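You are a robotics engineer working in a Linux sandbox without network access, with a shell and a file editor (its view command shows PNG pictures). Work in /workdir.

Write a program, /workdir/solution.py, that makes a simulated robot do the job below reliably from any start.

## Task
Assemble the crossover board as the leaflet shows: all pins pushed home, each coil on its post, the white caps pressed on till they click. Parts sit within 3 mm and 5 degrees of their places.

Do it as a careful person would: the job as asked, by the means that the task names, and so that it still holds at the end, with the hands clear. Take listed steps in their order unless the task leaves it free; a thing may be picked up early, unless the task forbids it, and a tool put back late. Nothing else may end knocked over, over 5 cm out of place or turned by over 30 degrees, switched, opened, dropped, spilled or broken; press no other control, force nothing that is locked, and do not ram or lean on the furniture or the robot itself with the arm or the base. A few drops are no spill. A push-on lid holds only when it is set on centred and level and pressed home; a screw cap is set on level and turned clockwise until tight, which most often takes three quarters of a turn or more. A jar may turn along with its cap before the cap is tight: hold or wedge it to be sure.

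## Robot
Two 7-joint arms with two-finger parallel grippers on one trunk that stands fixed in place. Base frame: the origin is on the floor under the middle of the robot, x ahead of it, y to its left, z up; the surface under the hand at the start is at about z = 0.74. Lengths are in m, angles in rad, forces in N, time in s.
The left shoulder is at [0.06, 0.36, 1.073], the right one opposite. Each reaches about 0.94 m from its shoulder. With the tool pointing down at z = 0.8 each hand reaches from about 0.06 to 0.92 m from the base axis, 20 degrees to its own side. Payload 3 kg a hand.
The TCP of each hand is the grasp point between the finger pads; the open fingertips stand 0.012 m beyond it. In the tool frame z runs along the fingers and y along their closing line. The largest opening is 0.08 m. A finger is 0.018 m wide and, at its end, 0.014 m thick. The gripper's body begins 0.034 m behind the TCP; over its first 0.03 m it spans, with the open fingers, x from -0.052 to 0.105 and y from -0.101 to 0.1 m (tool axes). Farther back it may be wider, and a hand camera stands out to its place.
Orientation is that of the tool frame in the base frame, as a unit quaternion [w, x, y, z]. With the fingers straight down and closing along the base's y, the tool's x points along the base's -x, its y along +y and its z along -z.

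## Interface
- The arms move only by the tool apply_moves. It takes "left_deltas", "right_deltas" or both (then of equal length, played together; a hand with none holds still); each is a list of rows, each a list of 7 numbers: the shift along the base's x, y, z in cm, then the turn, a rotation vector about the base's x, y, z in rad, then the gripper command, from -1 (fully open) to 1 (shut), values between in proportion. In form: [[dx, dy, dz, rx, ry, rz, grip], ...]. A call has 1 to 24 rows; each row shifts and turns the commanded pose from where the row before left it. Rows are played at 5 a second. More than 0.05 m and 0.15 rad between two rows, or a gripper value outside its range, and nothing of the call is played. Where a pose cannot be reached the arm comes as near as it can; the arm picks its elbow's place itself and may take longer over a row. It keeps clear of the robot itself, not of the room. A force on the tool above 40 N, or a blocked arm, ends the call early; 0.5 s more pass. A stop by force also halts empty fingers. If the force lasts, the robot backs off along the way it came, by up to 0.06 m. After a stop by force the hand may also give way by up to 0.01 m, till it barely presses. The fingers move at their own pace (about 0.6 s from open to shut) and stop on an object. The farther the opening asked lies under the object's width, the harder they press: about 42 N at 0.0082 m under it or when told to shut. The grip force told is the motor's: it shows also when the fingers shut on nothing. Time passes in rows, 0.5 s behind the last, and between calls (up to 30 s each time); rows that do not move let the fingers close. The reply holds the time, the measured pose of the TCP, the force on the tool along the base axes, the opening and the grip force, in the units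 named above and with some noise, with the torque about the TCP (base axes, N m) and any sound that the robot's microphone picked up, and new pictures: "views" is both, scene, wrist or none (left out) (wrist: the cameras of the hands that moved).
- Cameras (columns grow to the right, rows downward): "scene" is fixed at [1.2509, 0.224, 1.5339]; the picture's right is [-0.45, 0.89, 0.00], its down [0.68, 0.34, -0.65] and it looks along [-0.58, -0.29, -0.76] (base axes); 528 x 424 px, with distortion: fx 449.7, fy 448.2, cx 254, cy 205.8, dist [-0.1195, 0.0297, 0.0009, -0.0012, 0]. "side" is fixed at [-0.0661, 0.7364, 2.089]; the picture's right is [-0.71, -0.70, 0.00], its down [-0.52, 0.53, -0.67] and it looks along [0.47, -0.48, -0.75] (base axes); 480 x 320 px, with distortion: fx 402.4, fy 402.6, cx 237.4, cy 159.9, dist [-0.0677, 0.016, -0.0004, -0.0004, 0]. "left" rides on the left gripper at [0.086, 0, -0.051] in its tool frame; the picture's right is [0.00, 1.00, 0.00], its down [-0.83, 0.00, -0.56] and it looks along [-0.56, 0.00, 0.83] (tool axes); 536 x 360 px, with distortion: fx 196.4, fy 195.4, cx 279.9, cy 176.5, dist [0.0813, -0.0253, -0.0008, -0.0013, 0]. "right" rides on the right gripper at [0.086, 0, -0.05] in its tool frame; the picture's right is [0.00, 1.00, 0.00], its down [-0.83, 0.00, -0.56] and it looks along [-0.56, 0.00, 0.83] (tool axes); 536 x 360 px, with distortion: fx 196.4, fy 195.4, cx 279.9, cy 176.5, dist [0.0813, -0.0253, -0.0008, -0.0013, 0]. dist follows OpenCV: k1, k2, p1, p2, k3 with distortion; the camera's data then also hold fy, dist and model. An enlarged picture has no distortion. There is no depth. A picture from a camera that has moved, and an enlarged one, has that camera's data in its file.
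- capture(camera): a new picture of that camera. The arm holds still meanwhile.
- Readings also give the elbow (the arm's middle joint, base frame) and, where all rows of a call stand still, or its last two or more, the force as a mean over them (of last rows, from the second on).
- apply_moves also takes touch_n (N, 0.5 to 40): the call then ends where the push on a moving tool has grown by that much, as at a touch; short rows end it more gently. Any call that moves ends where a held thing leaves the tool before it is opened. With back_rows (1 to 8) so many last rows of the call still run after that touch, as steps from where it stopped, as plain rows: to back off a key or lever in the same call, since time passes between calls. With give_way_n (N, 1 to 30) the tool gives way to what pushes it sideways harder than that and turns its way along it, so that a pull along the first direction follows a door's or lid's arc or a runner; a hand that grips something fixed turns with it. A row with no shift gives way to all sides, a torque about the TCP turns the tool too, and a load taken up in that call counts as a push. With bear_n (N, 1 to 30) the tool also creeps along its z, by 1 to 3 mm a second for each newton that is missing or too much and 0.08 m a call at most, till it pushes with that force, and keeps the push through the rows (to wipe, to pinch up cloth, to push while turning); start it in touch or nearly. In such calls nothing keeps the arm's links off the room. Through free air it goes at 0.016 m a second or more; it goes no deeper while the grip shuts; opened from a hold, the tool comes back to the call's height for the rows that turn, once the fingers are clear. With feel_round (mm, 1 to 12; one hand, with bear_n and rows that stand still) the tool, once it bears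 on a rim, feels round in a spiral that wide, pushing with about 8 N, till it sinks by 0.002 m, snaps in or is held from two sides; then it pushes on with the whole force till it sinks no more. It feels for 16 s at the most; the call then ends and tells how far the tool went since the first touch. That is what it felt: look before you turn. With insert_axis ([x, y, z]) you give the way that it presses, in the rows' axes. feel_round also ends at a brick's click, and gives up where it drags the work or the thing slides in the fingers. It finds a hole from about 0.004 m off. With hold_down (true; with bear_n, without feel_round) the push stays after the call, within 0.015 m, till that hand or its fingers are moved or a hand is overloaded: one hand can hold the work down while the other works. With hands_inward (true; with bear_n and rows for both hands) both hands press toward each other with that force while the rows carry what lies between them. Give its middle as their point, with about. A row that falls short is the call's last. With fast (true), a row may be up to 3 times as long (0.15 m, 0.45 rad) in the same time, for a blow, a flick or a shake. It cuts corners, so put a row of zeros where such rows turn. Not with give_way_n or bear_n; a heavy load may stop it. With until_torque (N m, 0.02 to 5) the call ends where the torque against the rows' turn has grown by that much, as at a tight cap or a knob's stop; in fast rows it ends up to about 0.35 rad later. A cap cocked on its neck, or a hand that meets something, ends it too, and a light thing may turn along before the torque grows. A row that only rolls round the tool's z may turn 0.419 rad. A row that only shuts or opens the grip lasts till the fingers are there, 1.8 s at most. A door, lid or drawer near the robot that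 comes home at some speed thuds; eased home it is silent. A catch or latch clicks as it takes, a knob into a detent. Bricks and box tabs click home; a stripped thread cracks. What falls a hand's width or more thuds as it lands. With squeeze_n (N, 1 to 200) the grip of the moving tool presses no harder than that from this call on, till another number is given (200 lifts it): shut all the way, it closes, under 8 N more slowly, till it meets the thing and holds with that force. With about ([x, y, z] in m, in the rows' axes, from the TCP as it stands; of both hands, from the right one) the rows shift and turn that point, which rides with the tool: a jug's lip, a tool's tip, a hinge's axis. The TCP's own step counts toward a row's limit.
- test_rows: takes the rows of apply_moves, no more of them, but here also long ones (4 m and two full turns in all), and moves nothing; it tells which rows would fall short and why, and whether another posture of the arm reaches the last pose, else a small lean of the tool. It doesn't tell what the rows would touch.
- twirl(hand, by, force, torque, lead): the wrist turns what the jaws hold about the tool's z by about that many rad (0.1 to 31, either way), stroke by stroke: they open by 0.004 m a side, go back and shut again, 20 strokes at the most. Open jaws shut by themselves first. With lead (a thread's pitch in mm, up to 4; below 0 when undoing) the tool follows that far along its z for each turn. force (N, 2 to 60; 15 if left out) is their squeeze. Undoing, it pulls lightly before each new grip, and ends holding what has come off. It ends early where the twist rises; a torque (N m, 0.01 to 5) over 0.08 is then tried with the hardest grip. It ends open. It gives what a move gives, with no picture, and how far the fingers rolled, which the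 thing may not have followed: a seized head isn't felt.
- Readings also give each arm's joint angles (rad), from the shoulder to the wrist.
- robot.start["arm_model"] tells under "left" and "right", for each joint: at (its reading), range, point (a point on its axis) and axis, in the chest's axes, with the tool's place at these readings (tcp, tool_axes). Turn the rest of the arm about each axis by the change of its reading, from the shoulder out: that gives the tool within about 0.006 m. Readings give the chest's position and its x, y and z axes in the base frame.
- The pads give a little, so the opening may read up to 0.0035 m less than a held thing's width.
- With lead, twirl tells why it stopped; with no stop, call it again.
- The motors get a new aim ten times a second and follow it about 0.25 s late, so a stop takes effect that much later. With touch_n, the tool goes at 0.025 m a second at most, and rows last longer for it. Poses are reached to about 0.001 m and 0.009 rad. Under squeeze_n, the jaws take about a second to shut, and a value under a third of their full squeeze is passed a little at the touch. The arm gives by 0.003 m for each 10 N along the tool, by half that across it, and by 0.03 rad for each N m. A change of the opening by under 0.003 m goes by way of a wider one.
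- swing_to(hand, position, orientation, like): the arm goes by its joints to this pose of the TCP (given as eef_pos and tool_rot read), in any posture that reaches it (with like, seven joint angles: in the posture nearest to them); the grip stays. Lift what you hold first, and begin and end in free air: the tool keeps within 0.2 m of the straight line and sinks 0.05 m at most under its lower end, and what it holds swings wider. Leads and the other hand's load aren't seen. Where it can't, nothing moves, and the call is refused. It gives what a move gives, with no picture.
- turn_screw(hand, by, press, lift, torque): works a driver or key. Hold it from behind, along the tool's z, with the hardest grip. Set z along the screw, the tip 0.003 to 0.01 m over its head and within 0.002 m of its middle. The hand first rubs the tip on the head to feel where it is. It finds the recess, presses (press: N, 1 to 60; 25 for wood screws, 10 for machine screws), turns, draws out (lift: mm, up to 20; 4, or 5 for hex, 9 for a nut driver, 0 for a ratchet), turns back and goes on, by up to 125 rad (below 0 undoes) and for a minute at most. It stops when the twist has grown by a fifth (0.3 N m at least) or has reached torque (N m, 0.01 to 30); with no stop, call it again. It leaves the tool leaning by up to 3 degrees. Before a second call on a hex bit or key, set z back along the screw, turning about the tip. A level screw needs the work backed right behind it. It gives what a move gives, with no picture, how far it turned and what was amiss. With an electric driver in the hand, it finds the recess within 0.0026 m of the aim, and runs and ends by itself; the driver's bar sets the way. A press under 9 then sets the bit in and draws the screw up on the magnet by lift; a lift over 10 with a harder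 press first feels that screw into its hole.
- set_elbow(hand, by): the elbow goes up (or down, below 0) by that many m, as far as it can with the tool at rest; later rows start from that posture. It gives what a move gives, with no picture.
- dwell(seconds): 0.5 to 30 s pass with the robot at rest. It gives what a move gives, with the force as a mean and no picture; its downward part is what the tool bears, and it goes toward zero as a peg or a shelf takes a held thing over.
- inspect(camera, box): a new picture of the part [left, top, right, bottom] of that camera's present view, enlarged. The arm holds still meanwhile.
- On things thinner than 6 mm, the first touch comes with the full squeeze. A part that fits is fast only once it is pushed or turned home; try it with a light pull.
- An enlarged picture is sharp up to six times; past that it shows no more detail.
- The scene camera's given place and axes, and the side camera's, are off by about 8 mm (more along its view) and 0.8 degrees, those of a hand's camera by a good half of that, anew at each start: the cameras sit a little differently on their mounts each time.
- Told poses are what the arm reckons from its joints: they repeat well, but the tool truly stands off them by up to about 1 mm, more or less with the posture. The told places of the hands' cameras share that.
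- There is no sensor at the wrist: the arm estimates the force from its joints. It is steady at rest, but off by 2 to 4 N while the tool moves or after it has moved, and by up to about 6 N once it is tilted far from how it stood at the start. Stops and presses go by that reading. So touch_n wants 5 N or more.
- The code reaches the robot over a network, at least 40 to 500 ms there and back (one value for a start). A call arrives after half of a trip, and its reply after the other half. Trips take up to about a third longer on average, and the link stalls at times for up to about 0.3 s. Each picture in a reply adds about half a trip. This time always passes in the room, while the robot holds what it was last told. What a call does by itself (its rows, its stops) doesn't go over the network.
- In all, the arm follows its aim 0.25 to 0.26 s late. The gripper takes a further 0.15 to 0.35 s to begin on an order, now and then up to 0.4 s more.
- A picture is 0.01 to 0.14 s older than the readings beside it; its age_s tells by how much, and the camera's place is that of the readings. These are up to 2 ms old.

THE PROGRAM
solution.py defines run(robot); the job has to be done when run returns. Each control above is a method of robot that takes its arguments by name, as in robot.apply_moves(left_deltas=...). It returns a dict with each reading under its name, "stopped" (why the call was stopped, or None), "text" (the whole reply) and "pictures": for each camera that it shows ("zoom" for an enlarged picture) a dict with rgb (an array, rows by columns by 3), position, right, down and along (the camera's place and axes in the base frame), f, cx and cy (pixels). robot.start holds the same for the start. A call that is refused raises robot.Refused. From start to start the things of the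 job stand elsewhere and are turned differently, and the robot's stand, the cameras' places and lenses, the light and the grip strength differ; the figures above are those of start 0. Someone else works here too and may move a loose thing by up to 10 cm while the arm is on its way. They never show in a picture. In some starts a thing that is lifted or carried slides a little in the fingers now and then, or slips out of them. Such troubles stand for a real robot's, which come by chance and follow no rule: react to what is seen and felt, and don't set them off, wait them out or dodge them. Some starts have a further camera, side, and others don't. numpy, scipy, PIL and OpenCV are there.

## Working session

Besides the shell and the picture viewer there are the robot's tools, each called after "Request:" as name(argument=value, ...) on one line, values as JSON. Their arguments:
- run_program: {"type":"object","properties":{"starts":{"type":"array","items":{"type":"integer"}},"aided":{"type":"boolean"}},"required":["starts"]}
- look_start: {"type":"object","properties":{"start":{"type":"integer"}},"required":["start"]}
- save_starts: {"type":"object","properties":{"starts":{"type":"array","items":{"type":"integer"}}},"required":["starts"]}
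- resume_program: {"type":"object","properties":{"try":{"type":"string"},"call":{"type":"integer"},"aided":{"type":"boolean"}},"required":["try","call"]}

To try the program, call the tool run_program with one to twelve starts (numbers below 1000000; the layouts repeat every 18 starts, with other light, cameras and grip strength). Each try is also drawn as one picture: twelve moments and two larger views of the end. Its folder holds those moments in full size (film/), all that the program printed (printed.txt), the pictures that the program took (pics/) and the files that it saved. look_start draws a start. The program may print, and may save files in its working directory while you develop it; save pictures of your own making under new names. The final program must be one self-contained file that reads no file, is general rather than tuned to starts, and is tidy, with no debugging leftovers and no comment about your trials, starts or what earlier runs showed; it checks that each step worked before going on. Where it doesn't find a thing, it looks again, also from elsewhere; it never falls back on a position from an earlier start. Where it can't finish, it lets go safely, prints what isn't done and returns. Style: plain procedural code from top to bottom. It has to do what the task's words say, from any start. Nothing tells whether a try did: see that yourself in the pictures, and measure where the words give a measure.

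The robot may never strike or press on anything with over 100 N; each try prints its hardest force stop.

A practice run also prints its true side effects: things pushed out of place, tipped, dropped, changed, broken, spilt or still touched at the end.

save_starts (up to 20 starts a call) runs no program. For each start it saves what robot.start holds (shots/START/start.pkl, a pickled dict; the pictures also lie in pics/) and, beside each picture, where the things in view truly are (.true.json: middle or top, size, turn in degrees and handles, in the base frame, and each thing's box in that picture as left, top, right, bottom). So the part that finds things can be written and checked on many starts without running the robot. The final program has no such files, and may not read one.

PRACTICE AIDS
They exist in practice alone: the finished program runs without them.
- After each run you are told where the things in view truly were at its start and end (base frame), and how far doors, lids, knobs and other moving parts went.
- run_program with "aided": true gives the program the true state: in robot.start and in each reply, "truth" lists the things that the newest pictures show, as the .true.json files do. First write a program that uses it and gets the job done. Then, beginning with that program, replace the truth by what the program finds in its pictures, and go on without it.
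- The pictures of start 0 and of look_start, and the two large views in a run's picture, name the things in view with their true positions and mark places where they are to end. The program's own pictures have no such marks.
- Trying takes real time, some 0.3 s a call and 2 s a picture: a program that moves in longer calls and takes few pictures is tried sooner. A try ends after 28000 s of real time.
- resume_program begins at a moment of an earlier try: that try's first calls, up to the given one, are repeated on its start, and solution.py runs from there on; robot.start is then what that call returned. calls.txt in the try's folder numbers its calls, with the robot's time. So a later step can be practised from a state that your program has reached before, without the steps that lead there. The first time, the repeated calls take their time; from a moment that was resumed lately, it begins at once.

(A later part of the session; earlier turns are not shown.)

View /workdir/pics/m0.png

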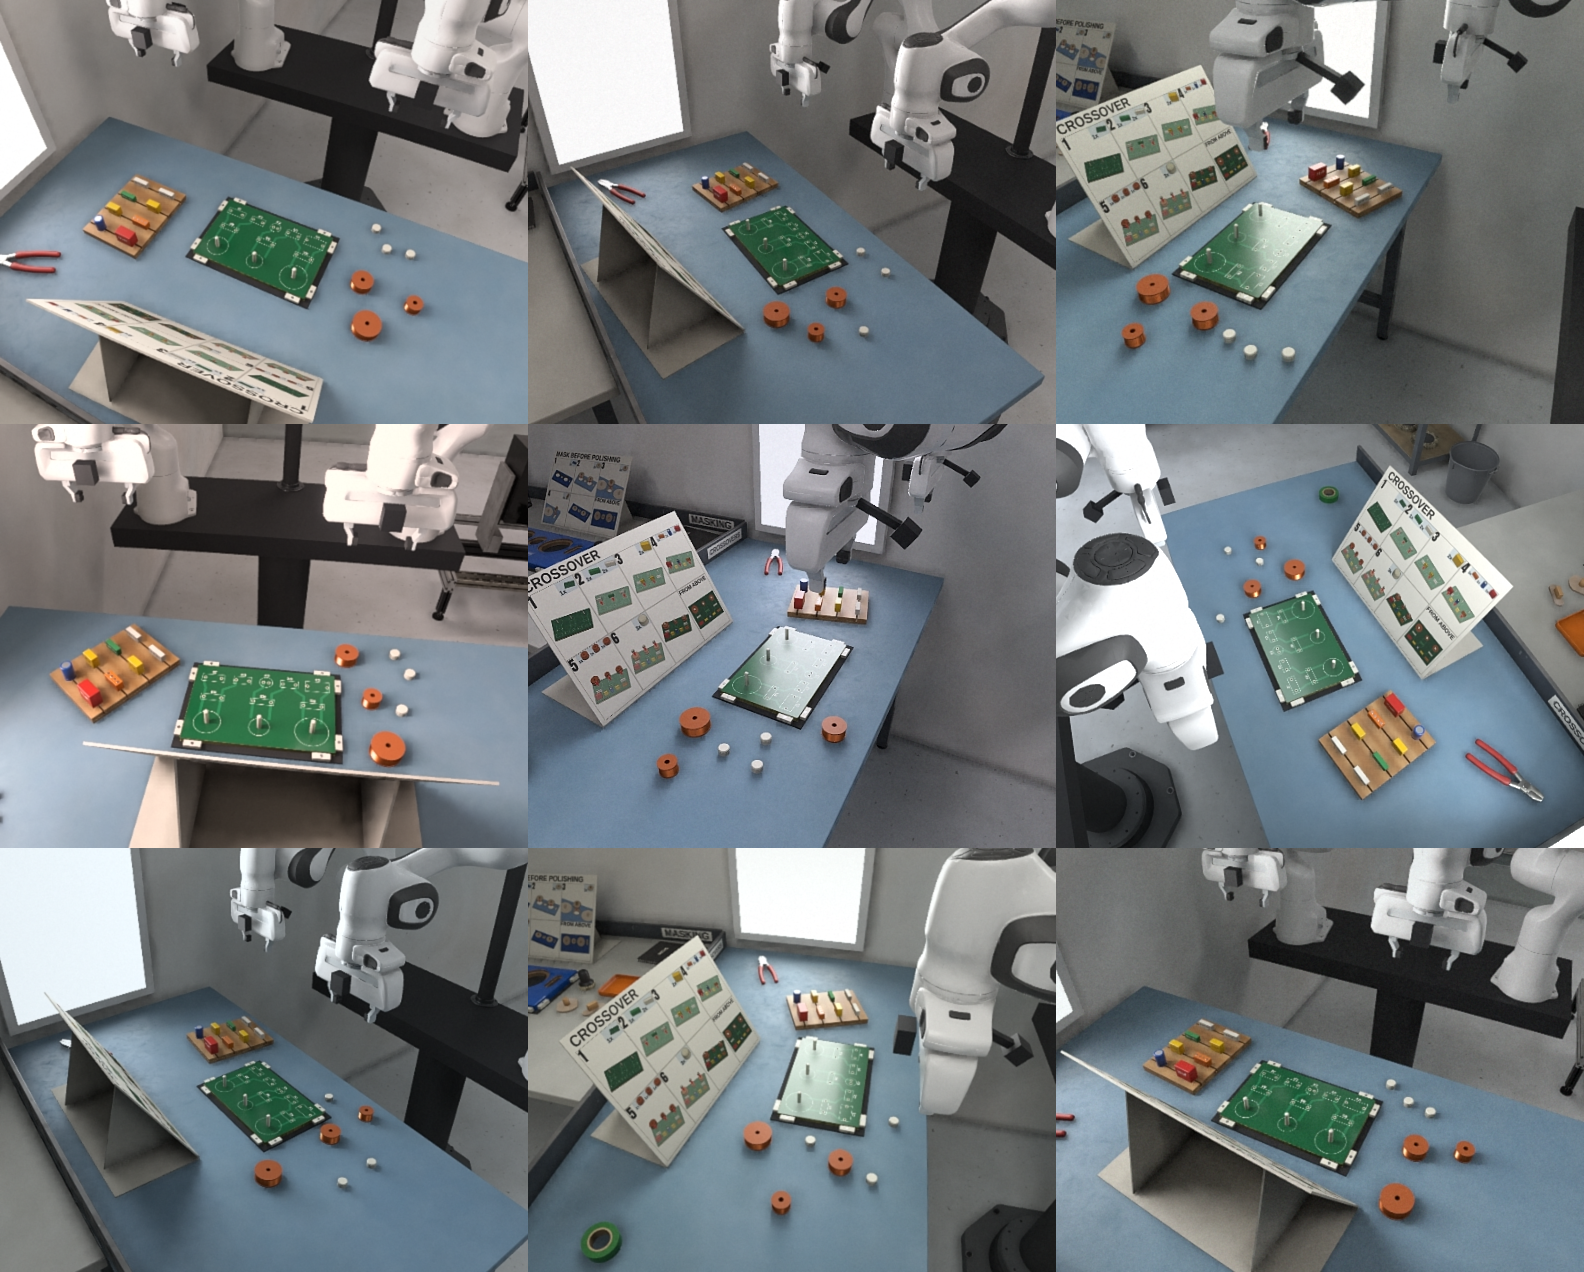

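View /workdir/pics/m1.png

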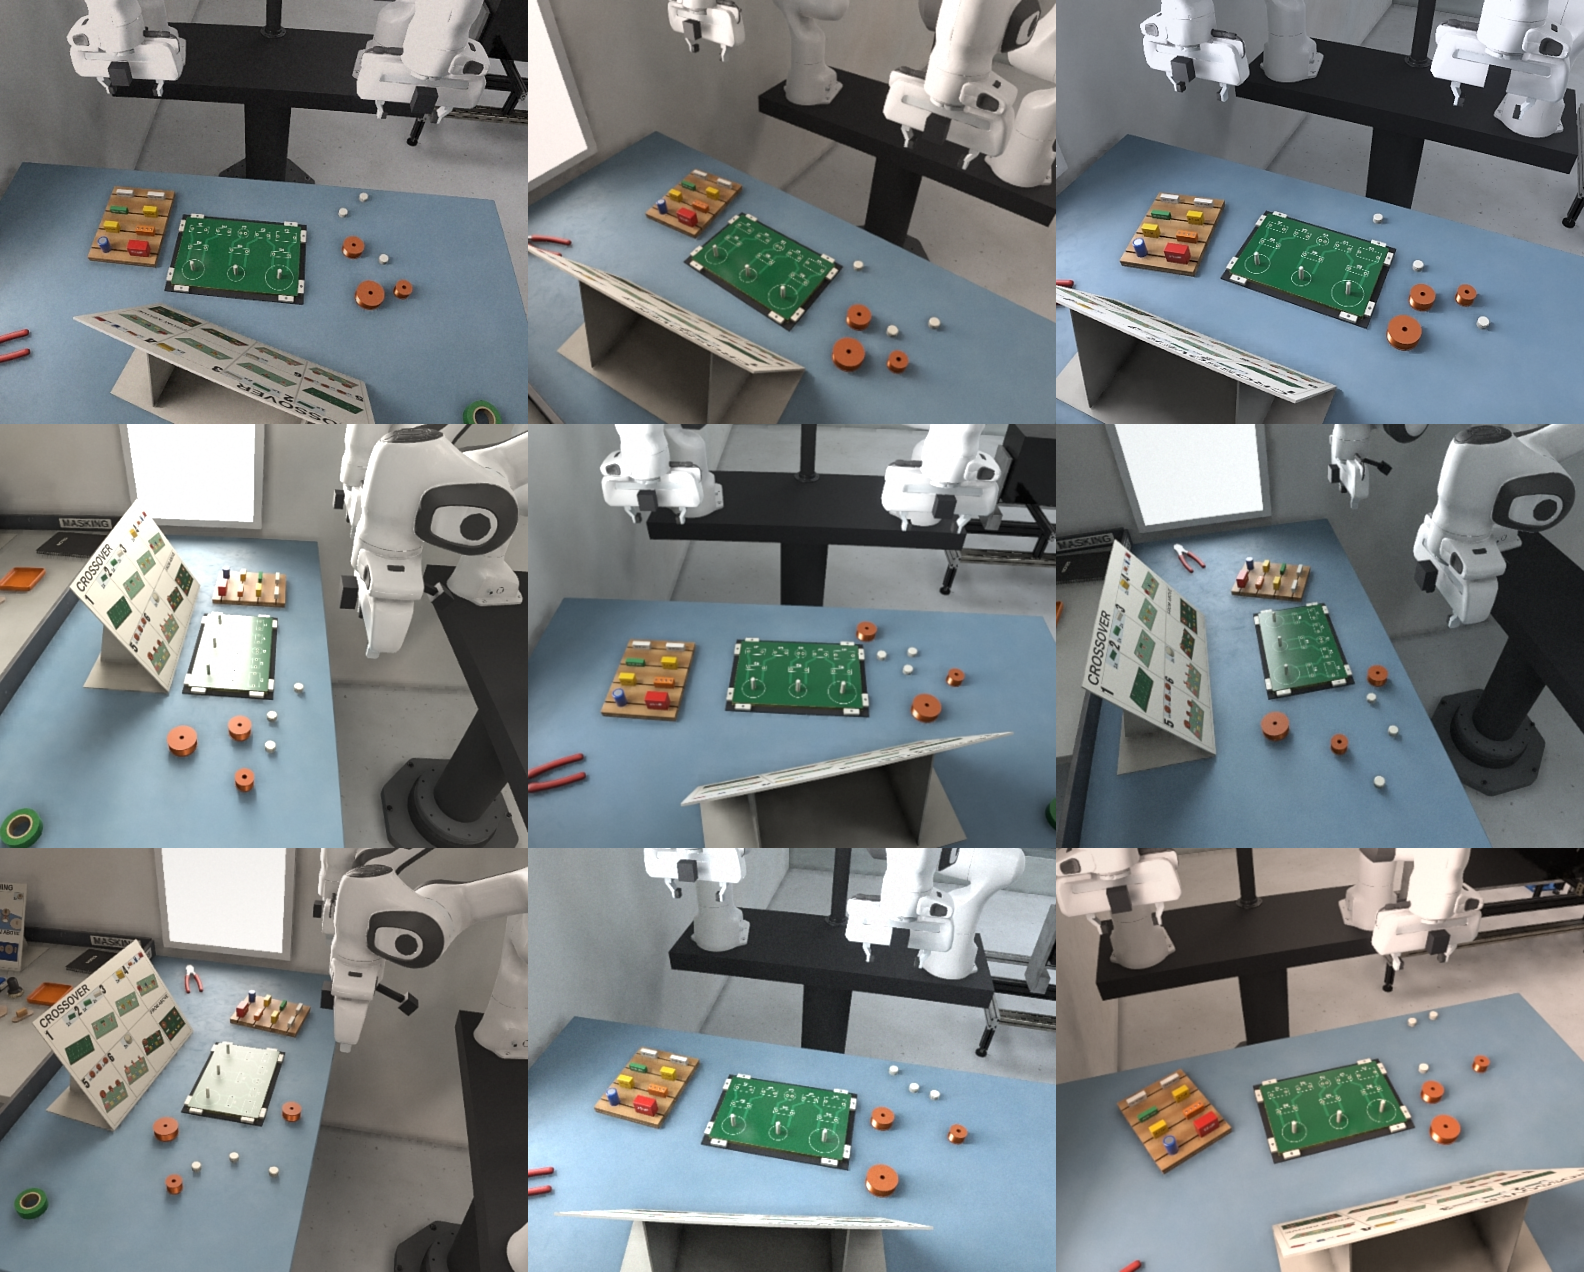

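```bash
cd /workdir; python3 -c "
import json,glob,pickle
import numpy as np
for s in range(18):
    d={}
    for f in glob.glob(f'shots/{s}/pics/*.true.json'):
        for t in json.load(open(f))['things']:
            d[(t['name'],tuple(t['centre']))]=t
    st=pickle.load(open(f'shots/{s}/start.pkl','rb'))
    print('start',s, [(k[0][:5],k[1],d[k]['yaw']) for k in sorted(d) if k[0] in('crossover board','kitting block')], st['left_eef_pos'],st['right_eef_pos'],st['left_tool_rot'],st['right_tool_rot'])
    for c,p in st['pictures'].items(): print('     ',c,p['rgb'].shape,p['position'],p['along'],p['f'],p['cx'],p['cy'],p.get('dist'),p.get('model'))
"
```

```text
start 0 [('cross', (0.745, -0.005, 0.764), -90.0), ('kitti', (0.795, -0.313, 0.748), -92.0)] [0.5643, 0.2136, 1.0666] [0.5801, -0.3434, 1.0404] [0.001, -0.002, 1.0, 0.0] [0.0, 0.0, 1.0, 0.0]
      scene (424, 528, 3) [1.2509 0.224  1.5339] [-0.58   -0.2912 -0.7608] 449.7 254.0 205.8 [-0.1195  0.0297  0.0009 -0.0012  0.    ] radial
      right (360, 536, 3) [ 0.4939 -0.3439  1.0912] [ 5.629e-01  1.000e-04 -8.266e-01] 196.4 279.9 176.5 [ 0.0813 -0.0253 -0.0008 -0.0013  0.    ] radial
      left (360, 536, 3) [0.4781 0.2142 1.1172] [ 0.5636  0.0023 -0.8261] 196.4 279.9 176.5 [ 0.0813 -0.0253 -0.0008 -0.0013  0.    ] radial
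      side (320, 480, 3) [-0.0661  0.7364  2.089 ] [ 0.4664 -0.4763 -0.7454] 402.4 237.4 159.9 [-0.0677  0.016  -0.0004 -0.0004  0.    ] radial
start 1 [('cross', (0.745, -0.005, 0.764), -90.0), ('kitti', (0.724, -0.302, 0.748), -82.0)] [0.5721, 0.206, 1.0059] [0.5279, -0.2881, 0.9881] [0.0, 0.0, 1.0, -0.001] [0.0, -0.001, 1.0, 0.0]
      scene (424, 528, 3) [1.2617 0.8487 1.5637] [-0.4176 -0.7013 -0.5777] 525.1 254.0 205.8 [-0.1195  0.0297  0.0009 -0.0012  0.    ] radial
      right (360, 536, 3) [ 0.4418 -0.2888  1.0387] [ 0.564   0.001  -0.8258] 196.4 279.9 176.5 [ 0.0813 -0.0253 -0.0008 -0.0013  0.    ] radial
      left (360, 536, 3) [0.4858 0.2067 1.0564] [ 0.5634 -0.0014 -0.8262] 196.4 279.9 176.5 [ 0.0813 -0.0253 -0.0008 -0.0013  0.    ] radial
      side (320, 480, 3) [ 0.5659 -0.1707  1.7635] [ 0.2336  0.1332 -0.9632] 385.3 237.4 159.9 [-0.0677  0.016  -0.0004 -0.0004  0.    ] radial
start 2 [('cross', (0.745, -0.005, 0.764), -90.0), ('kitti', (0.672, -0.306, 0.748), -112.0)] [0.602, 0.1414, 1.087] [0.4504, -0.2588, 1.046] [-0.001, 0.0, 1.0, 0.0] [0.0, -0.001, 1.0, 0.0]
      scene (424, 528, 3) [0.3074 0.629  1.3221] [ 0.3854 -0.7517 -0.5352] 482.7 254.0 205.8 [-0.1195  0.0297  0.0009 -0.0012  0.    ] radial
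      right (360, 536, 3) [ 0.3646 -0.2586  1.0969] [ 0.5626  0.0009 -0.8267] 196.4 279.9 176.5 [ 0.0813 -0.0253 -0.0008 -0.0013  0.    ] radial
      left (360, 536, 3) [0.515  0.1404 1.1374] [ 0.5615  0.0011 -0.8275] 196.4 279.9 176.5 [ 0.0813 -0.0253 -0.0008 -0.0013  0.    ] radial
      side (320, 480, 3) [ 0.5022 -0.3279  1.7028] [ 0.2347  0.3172 -0.9188] 323.1 237.4 159.9 [-0.0677  0.016  -0.0004 -0.0004  0.    ] radial
start 3 [('cross', (0.745, -0.005, 0.764), -90.0), ('kitti', (0.689, -0.294, 0.748), -127.0)] [0.5889, 0.1711, 1.0137] [0.5236, -0.3221, 1.0287] [0.0, -0.001, 1.0, 0.0] [0.0, 0.0, 1.0, 0.0]
      scene (424, 528, 3) [1.2735 0.0331 1.4177] [-0.7382 -0.0987 -0.6673] 463.9 254.0 205.8 [-0.1195  0.0297  0.0009 -0.0012  0.    ] radial
      right (360, 536, 3) [ 0.4372 -0.3225  1.0797] [ 0.5621 -0.0013 -0.8271] 196.4 279.9 176.5 [ 0.0813 -0.0253 -0.0008 -0.0013  0.    ] radial
      left (360, 536, 3) [0.5031 0.1717 1.0642] [ 5.619e-01 -8.000e-04 -8.272e-01] 196.4 279.9 176.5 [ 0.0813 -0.0253 -0.0008 -0.0013  0.    ] radial
      side (320, 480, 3) [ 0.4442 -0.1616  1.7097] [ 0.2513  0.1147 -0.9611] 316.2 237.4 159.9 [-0.0677  0.016  -0.0004 -0.0004  0.    ] radial
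start 4 [('cross', (0.745, -0.005, 0.764), -90.0), ('kitti', (0.769, -0.3, 0.748), -74.0)] [0.6033, 0.1518, 1.084] [0.5757, -0.3412, 1.0422] [0.0, -0.001, 1.0, 0.0] [0.001, -0.001, 1.0, 0.0]
      scene (424, 528, 3) [0.4097 0.6525 1.3423] [ 0.3661 -0.7337 -0.5724] 447.5 254.0 205.8 [-0.1195  0.0297  0.0009 -0.0012  0.    ] radial
      right (360, 536, 3) [ 0.4894 -0.3406  1.0932] [ 5.626e-01  4.000e-04 -8.268e-01] 196.4 279.9 176.5 [ 0.0813 -0.0253 -0.0008 -0.0013  0.    ] radial
      left (360, 536, 3) [0.5168 0.1508 1.134 ] [ 0.562   0.0017 -0.8272] 196.4 279.9 176.5 [ 0.0813 -0.0253 -0.0008 -0.0013  0.    ] radial
      side (320, 480, 3) [ 0.5345 -0.1965  1.7291] [ 0.2269  0.1831 -0.9566] 303.8 237.4 159.9 [-0.0677  0.016  -0.0004 -0.0004  0.    ] radial
start 5 [('cross', (0.745, -0.005, 0.764), -90.0)] [0.5249, 0.1883, 1.06] [0.507, -0.1976, 1.0777] [0.0, 0.0, 1.0, 0.001] [-0.001, 0.0, 1.0, 0.0]
      scene (424, 528, 3) [ 0.5661 -0.4772  1.6076] [ 0.2132  0.4933 -0.8433] 419.4 254.0 205.8 [-0.1195  0.0297  0.0009 -0.0012  0.    ] radial
      right (360, 536, 3) [ 0.4211 -0.1972  1.1289] [ 0.5626 -0.001  -0.8267] 196.4 279.9 176.5 [ 0.0813 -0.0253 -0.0008 -0.0013  0.    ] radial
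      left (360, 536, 3) [0.4382 0.1874 1.111 ] [ 5.628e-01 -4.000e-04 -8.266e-01] 196.4 279.9 176.5 [ 0.0813 -0.0253 -0.0008 -0.0013  0.    ] radial
      side (320, 480, 3) [0.5086 0.1069 1.7418] [ 0.2386 -0.1797 -0.9543] 336.6 237.4 159.9 [-0.0677  0.016  -0.0004 -0.0004  0.    ] radial
start 6 [('cross', (0.745, -0.005, 0.764), -90.0), ('kitti', (0.658, -0.279, 0.748), -96.0)] [0.6438, 0.1586, 1.0446] [0.5399, -0.3095, 1.0024] [0.001, 0.0, 1.0, 0.0] [-0.002, -0.001, 1.0, -0.001]
      scene (424, 528, 3) [1.3399 0.7926 1.5378] [-0.4779 -0.6783 -0.5581] 525.1 254.0 205.8 [-0.1195  0.0297  0.0009 -0.0012  0.    ] radial
      right (360, 536, 3) [ 0.4548 -0.3093  1.0536] [ 0.5591 -0.0029 -0.8291] 196.4 279.9 176.5 [ 0.0813 -0.0253 -0.0008 -0.0013  0.    ] radial
      left (360, 536, 3) [0.5565 0.1584 1.0952] [ 0.563  -0.0023 -0.8265] 196.4 279.9 176.5 [ 0.0813 -0.0253 -0.0008 -0.0013  0.    ] radial
      side (320, 480, 3) [0.3811 0.4054 2.044 ] [ 0.2086 -0.3613 -0.9088] 402.4 237.4 159.9 [-0.0677  0.016  -0.0004 -0.0004  0.    ] radial
start 7 [('cross', (0.745, -0.005, 0.764), -90.0), ('kitti', (0.794, -0.283, 0.748), -67.0)] [0.5902, 0.2585, 1.0315] [0.4661, -0.2409, 1.0137] [0.0, -0.001, 1.0, 0.0] [0.0, -0.001, 1.0, 0.0]
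      scene (424, 528, 3) [0.6716 0.666  1.3956] [ 0.1809 -0.7363 -0.652 ] 409.1 254.0 205.8 [-0.1195  0.0297  0.0009 -0.0012  0.    ] radial
      right (360, 536, 3) [ 0.3801 -0.2404  1.0647] [ 0.5617  0.0031 -0.8273] 196.4 279.9 176.5 [ 0.0813 -0.0253 -0.0008 -0.0013  0.    ] radial
      left (360, 536, 3) [0.5032 0.2575 1.0822] [ 0.5609  0.0028 -0.8279] 196.4 279.9 176.5 [ 0.0813 -0.0253 -0.0008 -0.0013  0.    ] radial
      side (320, 480, 3) [ 0.4433 -0.0614  1.7019] [ 0.3677  0.0299 -0.9295] 402.4 237.4 159.9 [-0.0677  0.016  -0.0004 -0.0004  0.    ] radial
start 8 [('cross', (0.745, -0.005, 0.764), -90.0), ('kitti', (0.696, -0.285, 0.748), -95.0)] [0.509, 0.1377, 1.0047] [0.4371, -0.2936, 1.0164] [0.0, -0.001, 1.0, 0.0] [0.0, 0.0, 1.0, 0.0]
      scene (424, 528, 3) [1.2508 0.2695 1.4048] [-0.676  -0.3265 -0.6606] 440.7 254.0 205.8 [-0.1195  0.0297  0.0009 -0.0012  0.    ] radial
      right (360, 536, 3) [ 0.3509 -0.2944  1.0674] [ 5.625e-01 -2.000e-04 -8.269e-01] 196.4 279.9 176.5 [ 0.0813 -0.0253 -0.0008 -0.0013  0.    ] radial
      left (360, 536, 3) [0.4226 0.1384 1.0551] [ 5.626e-01 -3.000e-04 -8.267e-01] 196.4 279.9 176.5 [ 0.0813 -0.0253 -0.0008 -0.0013  0.    ] radial
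      side (320, 480, 3) [ 0.4797 -0.0067  1.7388] [ 0.1776 -0.0314 -0.9836] 397.3 237.4 159.9 [-0.0677  0.016  -0.0004 -0.0004  0.    ] radial
start 9 [('cross', (0.745, -0.005, 0.764), -90.0), ('kitti', (0.691, -0.253, 0.748), -90.0)] [0.6123, 0.2862, 1.059] [0.5586, -0.2274, 1.0294] [-0.002, -0.001, 1.0, -0.001] [0.001, 0.0, 1.0, 0.0]
      scene (424, 528, 3) [1.2131 0.0771 1.5436] [-0.5995 -0.0728 -0.7971] 427.4 254.0 205.8 [-0.1195  0.0297  0.0009 -0.0012  0.    ] radial
      right (360, 536, 3) [ 0.4717 -0.2277  1.0807] [ 0.5635  0.0011 -0.8261] 196.4 279.9 176.5 [ 0.0813 -0.0253 -0.0008 -0.0013  0.    ] radial
      left (360, 536, 3) [0.5271 0.2865 1.1098] [ 5.597e-01 -8.000e-04 -8.287e-01] 196.4 279.9 176.5 [ 0.0813 -0.0253 -0.0008 -0.0013  0.    ] radial
      side (320, 480, 3) [0.5492 0.1762 1.7256] [ 0.17   -0.2355 -0.9569] 363.6 237.4 159.9 [-0.0677  0.016  -0.0004 -0.0004  0.    ] radial
start 10 [('cross', (0.745, -0.005, 0.764), -90.0), ('kitti', (0.689, -0.264, 0.748), -82.0)] [0.5722, 0.2446, 1.0474] [0.5324, -0.3185, 1.0692] [0.0, -0.001, 1.0, 0.0] [0.0, 0.0, 1.0, 0.0]
      scene (424, 528, 3) [1.1966 0.3894 1.4633] [-0.59   -0.4396 -0.6772] 428.1 254.0 205.8 [-0.1195  0.0297  0.0009 -0.0012  0.    ] radial
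      right (360, 536, 3) [ 0.4455 -0.3185  1.1203] [ 5.622e-01 -6.000e-04 -8.270e-01] 196.4 279.9 176.5 [ 0.0813 -0.0253 -0.0008 -0.0013  0.    ] radial
      left (360, 536, 3) [0.4865 0.2445 1.0981] [ 5.626e-01 -3.000e-04 -8.267e-01] 196.4 279.9 176.5 [ 0.0813 -0.0253 -0.0008 -0.0013  0.    ] radial
      side (320, 480, 3) [ 0.4994 -0.0328  1.7627] [ 0.1398  0.0048 -0.9902] 323.3 237.4 159.9 [-0.0677  0.016  -0.0004 -0.0004  0.    ] radial
start 11 [('cross', (0.745, -0.005, 0.764), -90.0), ('kitti', (0.777, -0.29, 0.748), -78.0)] [0.5787, 0.233, 1.0603] [0.6272, -0.2791, 0.9971] [0.002, -0.001, 1.0, 0.0] [0.0, 0.0, 1.0, 0.0]
      scene (424, 528, 3) [1.2961 0.2072 1.4597] [-0.669  -0.2762 -0.69  ] 482.0 254.0 205.8 [-0.1195  0.0297  0.0009 -0.0012  0.    ] radial
      right (360, 536, 3) [ 0.5409 -0.2798  1.0482] [ 5.612e-01 -2.000e-04 -8.277e-01] 196.4 279.9 176.5 [ 0.0813 -0.0253 -0.0008 -0.0013  0.    ] radial
      left (360, 536, 3) [0.4927 0.2338 1.1104] [ 0.564  -0.     -0.8257] 196.4 279.9 176.5 [ 0.0813 -0.0253 -0.0008 -0.0013  0.    ] radial
      side (320, 480, 3) [0.5554 0.0536 1.7381] [ 0.1938 -0.1637 -0.9673] 373.5 237.4 159.9 [-0.0677  0.016  -0.0004 -0.0004  0.    ] radial
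start 12 [('cross', (0.745, -0.005, 0.764), -90.0), ('kitti', (0.729, -0.274, 0.748), -90.0)] [0.5103, 0.2249, 1.0149] [0.4793, -0.2308, 0.9805] [0.0, 0.0, 1.0, 0.0] [0.0, 0.0, 1.0, 0.0]
      scene (424, 528, 3) [0.6548 0.7131 1.3886] [ 0.0618 -0.7713 -0.6334] 414.2 254.0 205.8 [-0.1195  0.0297  0.0009 -0.0012  0.    ] radial
      right (360, 536, 3) [ 0.3924 -0.2309  1.0313] [ 5.619e-01  7.000e-04 -8.272e-01] 196.4 279.9 176.5 [ 0.0813 -0.0253 -0.0008 -0.0013  0.    ] radial
      left (360, 536, 3) [0.425  0.225  1.0657] [ 5.609e-01  8.000e-04 -8.279e-01] 196.4 279.9 176.5 [ 0.0813 -0.0253 -0.0008 -0.0013  0.    ] radial
      side (320, 480, 3) [-0.0937  0.7788  2.1105] [ 0.4573 -0.4878 -0.7436] 402.4 237.4 159.9 [-0.0677  0.016  -0.0004 -0.0004  0.    ] radial
start 13 [('cross', (0.745, -0.005, 0.764), -90.0), ('kitti', (0.773, -0.314, 0.748), -91.0)] [0.608, 0.2352, 1.0384] [0.5303, -0.3147, 0.9873] [-0.001, -0.002, 1.0, 0.0] [0.0, 0.0, 1.0, 0.0]
      scene (424, 528, 3) [ 1.3613 -0.01    1.5067] [-0.7027 -0.0394 -0.7104] 460.5 254.0 205.8 [-0.1195  0.0297  0.0009 -0.0012  0.    ] radial
      right (360, 536, 3) [ 0.4444 -0.314   1.0383] [ 0.5615 -0.0013 -0.8275] 196.4 279.9 176.5 [ 0.0813 -0.0253 -0.0008 -0.0013  0.    ] radial
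      left (360, 536, 3) [0.5215 0.2338 1.0891] [ 5.611e-01  5.000e-04 -8.278e-01] 196.4 279.9 176.5 [ 0.0813 -0.0253 -0.0008 -0.0013  0.    ] radial
      side (320, 480, 3) [ 0.4717 -0.2146  1.7313] [ 0.3382  0.181  -0.9235] 402.4 237.4 159.9 [-0.0677  0.016  -0.0004 -0.0004  0.    ] radial
start 14 [('cross', (0.745, -0.005, 0.764), -90.0), ('kitti', (0.772, -0.276, 0.748), -112.0)] [0.5293, 0.1995, 1.0097] [0.5551, -0.2696, 0.9902] [0.0, -0.001, 1.0, 0.0] [0.0, -0.001, 1.0, 0.0]
      scene (424, 528, 3) [0.8533 0.6636 1.4591] [-0.1529 -0.6975 -0.7001] 401.3 254.0 205.8 [-0.1195  0.0297  0.0009 -0.0012  0.    ] radial
      right (360, 536, 3) [ 0.4682 -0.2698  1.0412] [ 0.5621 -0.002  -0.827 ] 196.4 279.9 176.5 [ 0.0813 -0.0253 -0.0008 -0.0013  0.    ] radial
      left (360, 536, 3) [0.4439 0.1989 1.0602] [ 0.5627 -0.0021 -0.8267] 196.4 279.9 176.5 [ 0.0813 -0.0253 -0.0008 -0.0013  0.    ] radial
      side (320, 480, 3) [ 0.5123 -0.2346  1.7115] [ 0.2902  0.2539 -0.9227] 391.5 237.4 159.9 [-0.0677  0.016  -0.0004 -0.0004  0.    ] radial
start 15 [('kitti', (0.722, -0.313, 0.748), -98.0)] [0.4838, 0.192, 1.0759] [0.5692, -0.347, 1.0128] [0.0, -0.001, 1.0, 0.0] [-0.002, -0.001, 1.0, 0.0]
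      scene (424, 528, 3) [0.4666 0.971  1.6016] [ 0.186  -0.774  -0.6052] 525.1 254.0 205.8 [-0.1195  0.0297  0.0009 -0.0012  0.    ] radial
      right (360, 536, 3) [ 0.4828 -0.3478  1.0639] [ 0.5615  0.0021 -0.8274] 196.4 279.9 176.5 [ 0.0813 -0.0253 -0.0008 -0.0013  0.    ] radial
      left (360, 536, 3) [0.3981 0.1925 1.1264] [ 0.5641  0.0023 -0.8257] 196.4 279.9 176.5 [ 0.0813 -0.0253 -0.0008 -0.0013  0.    ] radial
      side (320, 480, 3) [0.5449 0.1463 1.753 ] [ 0.159  -0.2191 -0.9627] 319.5 237.4 159.9 [-0.0677  0.016  -0.0004 -0.0004  0.    ] radial
start 16 [('cross', (0.745, -0.005, 0.764), -90.0), ('kitti', (0.719, -0.308, 0.748), -95.0)] [0.5147, 0.1711, 1.0052] [0.4815, -0.2402, 1.0875] [0.0, -0.001, 1.0, 0.0] [0.0, 0.0, 1.0, 0.0]
      scene (424, 528, 3) [1.3479 0.1161 1.49  ] [-0.7256 -0.1507 -0.6714] 465.1 254.0 205.8 [-0.1195  0.0297  0.0009 -0.0012  0.    ] radial
      right (360, 536, 3) [ 0.3957 -0.2406  1.1384] [ 5.619e-01  1.000e-04 -8.273e-01] 196.4 279.9 176.5 [ 0.0813 -0.0253 -0.0008 -0.0013  0.    ] radial
      left (360, 536, 3) [0.4281 0.1715 1.0559] [ 0.5612  0.0009 -0.8277] 196.4 279.9 176.5 [ 0.0813 -0.0253 -0.0008 -0.0013  0.    ] radial
      side (320, 480, 3) [ 0.5565 -0.1184  1.7797] [ 0.1879  0.0716 -0.9796] 382.7 237.4 159.9 [-0.0677  0.016  -0.0004 -0.0004  0.    ] radial
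start 17 [('cross', (0.745, -0.005, 0.764), -90.0), ('kitti', (0.689, -0.318, 0.748), -66.0)] [0.6421, 0.2004, 0.9944] [0.5076, -0.3126, 1.0842] [0.0, 0.0, 1.0, 0.0] [0.0, -0.001, 1.0, 0.0]
      scene (424, 528, 3) [ 1.2913 -0.2095  1.4861] [-0.6682  0.1937 -0.7183] 459.0 254.0 205.8 [-0.1195  0.0297  0.0009 -0.0012  0.    ] radial
      right (360, 536, 3) [ 0.4216 -0.3131  1.1352] [ 0.5625 -0.0009 -0.8267] 196.4 279.9 176.5 [ 0.0813 -0.0253 -0.0008 -0.0013  0.    ] radial
      left (360, 536, 3) [0.5556 0.2011 1.045 ] [ 0.5624 -0.0011 -0.8269] 196.4 279.9 176.5 [ 0.0813 -0.0253 -0.0008 -0.0013  0.    ] radial
      side (320, 480, 3) [0.3201 0.2515 2.0563] [ 0.2437 -0.2334 -0.9413] 402.4 237.4 159.9 [-0.0677  0.016  -0.0004 -0.0004  0.    ] radial
```

Request:
look_start(start=2)

```text
time: 0.0
left_eef_pos: [0.602, 0.1414, 1.087]
left_tool_rot: [-0.001, 0.0, 1.0, 0.0]
left_contact_force: [0.0, 0.0, 0.0]
left_moment: [0.0, 0.0, 0.0]
left_finger_gap: 0.0801
left_gripper_force: 0.1
left_joint angles: [0.311, 0.099, 0.075, 1.901, -0.009, 1.141, 0.391]
left_elbow: [0.166, 0.3191, 1.3789]
right_eef_pos: [0.4504, -0.2588, 1.046]
right_tool_rot: [0.0, -0.001, 1.0, 0.0]
right_contact_force: [0.0, 0.0, 0.0]
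right_moment: [0.0, 0.0, 0.0]
right_finger_gap: 0.0801
right_gripper_force: 0.2
right_joint angles: [0.159, -0.414, 0.091, 2.566, 0.044, 0.988, 0.216]
right_elbow: [0.008, -0.3611, 1.3949]
chest position: [0.0, -0.0001, 1.0731]
chest axes: [[1.0, 0.0004, 0.0], [-0.0004, 1.0, 0.0], [0.0, 0.0, 1.0]]
pictures: runs/002_start2/pics/000_scene.png, runs/002_start2/pics/000_right.png, runs/002_start2/pics/000_left.png, runs/002_start2/pics/000_side.png
```

```bash
cd /workdir; cat > solution.py <<'EOF'
import numpy as np, pickle
from scipy.spatial.transform import Rotation as Rot

def rot(q): return Rot.from_quat([q[1],q[2],q[3],q[0]])
DOWN = Rot.from_matrix([[-1,0,0],[0,1,0],[0,0,-1]])
def run(robot):
    st = dict(robot.start)
    log=[]
    def move(hand,p,R,grip=-1):
        p0=np.array(st[hand+'_eef_pos']); R0=rot(st[hand+'_tool_rot'])
        d=np.array(p)-p0; rv=(R*R0.inv()).as_rotvec()
        n=int(max(np.linalg.norm(d)/0.04,np.linalg.norm(rv)/0.13))+1
        r=robot.apply_moves(**{hand+'_deltas':[list(d*100/n)+list(rv/n)+[grip]]*n})
        print(r['text']); st.update(r)
    def zoom(cam,box):
        r=robot.inspect(camera=cam,box=box); log.append(r); 
        print({k:(v if k!='rgb' else v.shape) for k,v in r['pictures']['zoom'].items()})
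    def cap(cam):
        r=robot.capture(camera=cam); log.append(r)
    move('left',[0.5,0.3,1.05],DOWN)
    # leaflet
    move('right',[0.70,0.0,1.0],Rot.from_euler('y',-0.6)*DOWN)
    cap('right')
    zoom('right',[150,60,410,234])
    zoom('right',[150,60,280,147])
    zoom('right',[280,60,410,147])
    zoom('right',[150,147,280,234])
    zoom('right',[280,147,410,234])
    move('right',[0.70,0.0,0.90],Rot.from_euler('y',0.3)*DOWN)
    cap('right')
    zoom('right',[130,60,430,260])
    move('right',[0.75,-0.30,0.86],DOWN)
    cap('right')
    zoom('right',[130,60,430,260])
    pickle.dump(log,open('log.pkl','wb'))
EOF
```

```text
(no output)
```

Request:
run_program(starts=[0], aided=true)

```text
start 0: the program ran to its end; ended at 11 s after 14 calls; force stops 0; side effects: none; picture: runs/003_start0/film.png
truly, at the start (base frame, m): large coil middle [0.831, 0.256, 0.751], turned -77.0 degrees; small coil middle [0.746, 0.33, 0.751], turned -83.0 degrees; medium coil middle [0.741, 0.218, 0.751], turned -68.0 degrees; white resistor middle [0.721, -0.272, 0.76], turned -92.0 degrees; green resistor middle [0.768, -0.35, 0.76], turned -92.0 degrees; white resistor middle [0.718, -0.348, 0.76], turned -92.0 degrees; red capacitor middle [0.871, -0.278, 0.768], turned -92.0 degrees; yellow capacitor middle [0.771, -0.274, 0.765], turned -92.0 degrees; blue capacitor middle [0.868, -0.354, 0.769], turned -92.0 degrees; yellow capacitor middle [0.818, -0.352, 0.765], turned -92.0 degrees; orange connector middle [0.821, -0.276, 0.761], turned -92.0 degrees; coil cap middle [0.587, 0.205, 0.746], turned -94.0 degrees; coil cap middle [0.632, 0.242, 0.746], turned -91.0 degrees; coil cap middle [0.623, 0.294, 0.746], turned -69.0 degrees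; kitting block middle [0.795, -0.313, 0.748], turned -92.0 degrees; crossover board middle [0.745, -0.005, 0.764], turned -90.0 degrees
truly, at the end (base frame, m): large coil middle [0.831, 0.256, 0.751], turned -77.0 degrees; small coil middle [0.746, 0.33, 0.751], turned -83.0 degrees; medium coil middle [0.741, 0.218, 0.751], turned -68.0 degrees; white resistor middle [0.721, -0.272, 0.76], turned -92.0 degrees; green resistor middle [0.768, -0.35, 0.76], turned -92.0 degrees; white resistor middle [0.718, -0.348, 0.76], turned -92.0 degrees; red capacitor middle [0.871, -0.278, 0.768], turned -92.0 degrees; yellow capacitor middle [0.771, -0.274, 0.765], turned -92.0 degrees; blue capacitor middle [0.868, -0.354, 0.769], turned -92.0 degrees; yellow capacitor middle [0.818, -0.352, 0.765], turned -92.0 degrees; orange connector middle [0.821, -0.276, 0.761], turned -92.0 degrees; coil cap middle [0.587, 0.205, 0.746], turned -94.0 degrees; coil cap middle [0.632, 0.242, 0.746], turned -91.0 degrees; coil cap middle [0.623, 0.294, 0.746], turned -69.0 degrees; kitting block middle [0.795, -0.313, 0.748], turned -92.0 degrees; crossover board middle [0.745, -0.005, 0.764], turned -90.0 degrees
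5, -0.004 ,  0.9308]), 'along': array([ 0.9308,  0.0012, -0.3655]), 'f': 806.1, 'cx': 525.8, 'cy': 121.5, 'age_s': 0.029, 'rgb': (357, 536, 3)}
{'position': array([ 0.6   , -0.001 ,  0.9941]), 'right': array([4.0e-04, 1.0e+00, 4.2e-03]), 'down': array([ 0.3655, -0.004 ,  0.9308]), 'along': array([ 0.9308,  0.0011, -0.3655]), 'f': 806.1, 'cx': 7.8, 'cy': 121.5, 'age_s': 0.046, 'rgb': (357, 536, 3)}
time: 7.3
left_eef_pos: [0.5, 0.2993, 1.05]
left_tool_rot: [0.001, -0.002, 1.0, 0.0]
left_contact_force: [-0.3, 0.2, 1.1]
left_moment: [0.06, 0.13, 0.04]
left_finger_gap: 0.0799
left_gripper_force: 0.1
left_joint angles: [0.134, -0.286, 0.002, 2.44, 0.0, 0.986, 0.14]
left_elbow: [0.05, 0.3608, 1.3991]
right_eef_pos: [0.6998, -0.0006, 0.8998]
right_tool_rot: [-0.146, -0.004, 0.989, -0.001]
right_contact_force: [0.2, 0.4, 0.3]
right_moment: [-0.07, 0.09, 0.01]
right_finger_gap: 0.0799
right_gripper_force: 0.0
right_joint angles: [0.333, 1.033, 0.284, 0.89, -0.103, 1.499, 0.527]
right_elbow: [0.3471, -0.2362, 1.1669]
right joints allow a turn about the tool's z of: [1.571, -4.363]
chest position: [0.0, 0.0001, 1.0731]
chest axes: [[1.0, 0.0001, 0.0], [-0.0001, 1.0, 0.0], [0.0, 0.0, 1.0]]
{'position': array([ 0.6315, -0.0013,  0.974 ]), 'right': array([-8.6e-03,  1.0e+00, -5.0e-04]), 'down': array([0.9543, 0.0084, 0.2987]), 'along': array([ 0.2987,  0.0021, -0.9543]), 'f': 356.3, 'cx': 267.1, 'cy': 206.9, 'age_s': 0.031, 'rgb': (357, 536, 3)}
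time: 10.5
left_eef_pos: [0.5, 0.2996, 1.0499]
left_tool_rot: [0.001, -0.002, 1.0, 0.0]
left_contact_force: [0.4, 0.2, 1.8]
left_moment: [0.07, -0.12, 0.15]
left_finger_gap: 0.0799
left_gripper_force: 0.0
left_joint angles: [0.134, -0.286, 0.002, 2.44, 0.0, 0.986, 0.14]
left_elbow: [0.05, 0.3608, 1.3991]
right_eef_pos: [0.7505, -0.2988, 0.8597]
right_tool_rot: [-0.004, 0.0, 1.0, 0.003]
right_contact_force: [0.5, -0.5, -0.6]
right_moment: [0.09, 0.04, -0.08]
right_finger_gap: 0.0799
right_gripper_force: 0.0
right_joint angles: [-0.059, 0.705, 0.175, 1.604, -0.143, 0.853, 0.169]
right_elbow: [0.327, -0.362, 1.2611]
right joints allow a turn about the tool's z of: [2.443, -4.189]
chest position: [0.0, 0.0001, 1.0731]
chest axes: [[1.0, 0.0, 0.0], [0.0, 1.0, 0.0], [0.0, 0.0, 1.0]]
{'position': array([ 0.6645, -0.2997,  0.9113]), 'right': array([0.    , 1.    , 0.0044]), 'down': array([ 0.8316, -0.0024,  0.5553]), 'along': array([ 0.5553,  0.0036, -0.8316]), 'f': 356.3, 'cx': 267.1, 'cy': 206.9, 'age_s': 0.038, 'rgb': (357, 536, 3)}
```

```bash
cd /workdir; ls -R runs/003_start0; cat runs/003_start0/calls.txt; python3 -c "
from PIL import Image
import glob
fs=sorted(glob.glob('runs/003_start0/pics/*.png'));print(fs)
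fs=[f for f in fs if '000' not in f]
W=Image.new('RGB',(536*3,360*4))
for s,f in enumerate(fs):
    W.paste(Image.open(f),((s%3)*536,(s//3)*360))
W.save('/workdir/pics/m0.png')
"
```

```text
runs/003_start0:
calls.txt
film
film.png
log.pkl
pics
printed.txt
solution.py

runs/003_start0/film:
00_0s.png
01_0s.png
02_0s.png
03_7s.png
04_7s.png
05_7s.png
06_7s.png
07_7s.png
08_7s.png
09_11s.png
10_11s.png
11_11s.png

runs/003_start0/pics:
000_left.json
000_left.png
000_right.json
000_right.png
000_scene.json
000_scene.png
000_side.json
000_side.png
003_right.json
003_right.png
004_zoom.json
004_zoom.png
005_zoom.json
005_zoom.png
006_zoom.json
006_zoom.png
007_zoom.json
007_zoom.png
008_zoom.json
008_zoom.png
011_right.json
011_right.png
012_zoom.json
012_zoom.png
014_right.json
014_right.png
015_zoom.json
015_zoom.png
1 1.2 s apply_moves
2 4.0 s apply_moves
3 4.1 s capture
4 4.2 s inspect
5 4.4 s inspect
6 4.6 s inspect
7 4.7 s inspect
8 4.9 s inspect
9 7.3 s apply_moves
10 7.4 s capture
11 7.5 s inspect
12 10.5 s apply_moves
13 10.6 s capture
14 10.8 s inspect
['runs/003_start0/pics/000_left.png', 'runs/003_start0/pics/000_right.png', 'runs/003_start0/pics/000_scene.png', 'runs/003_start0/pics/000_side.png', 'runs/003_start0/pics/003_right.png', 'runs/003_start0/pics/004_zoom.png', 'runs/003_start0/pics/005_zoom.png', 'runs/003_start0/pics/006_zoom.png', 'runs/003_start0/pics/007_zoom.png', 'runs/003_start0/pics/008_zoom.png', 'runs/003_start0/pics/011_right.png', 'runs/003_start0/pics/012_zoom.png', 'runs/003_start0/pics/014_right.png', 'runs/003_start0/pics/015_zoom.png']
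```

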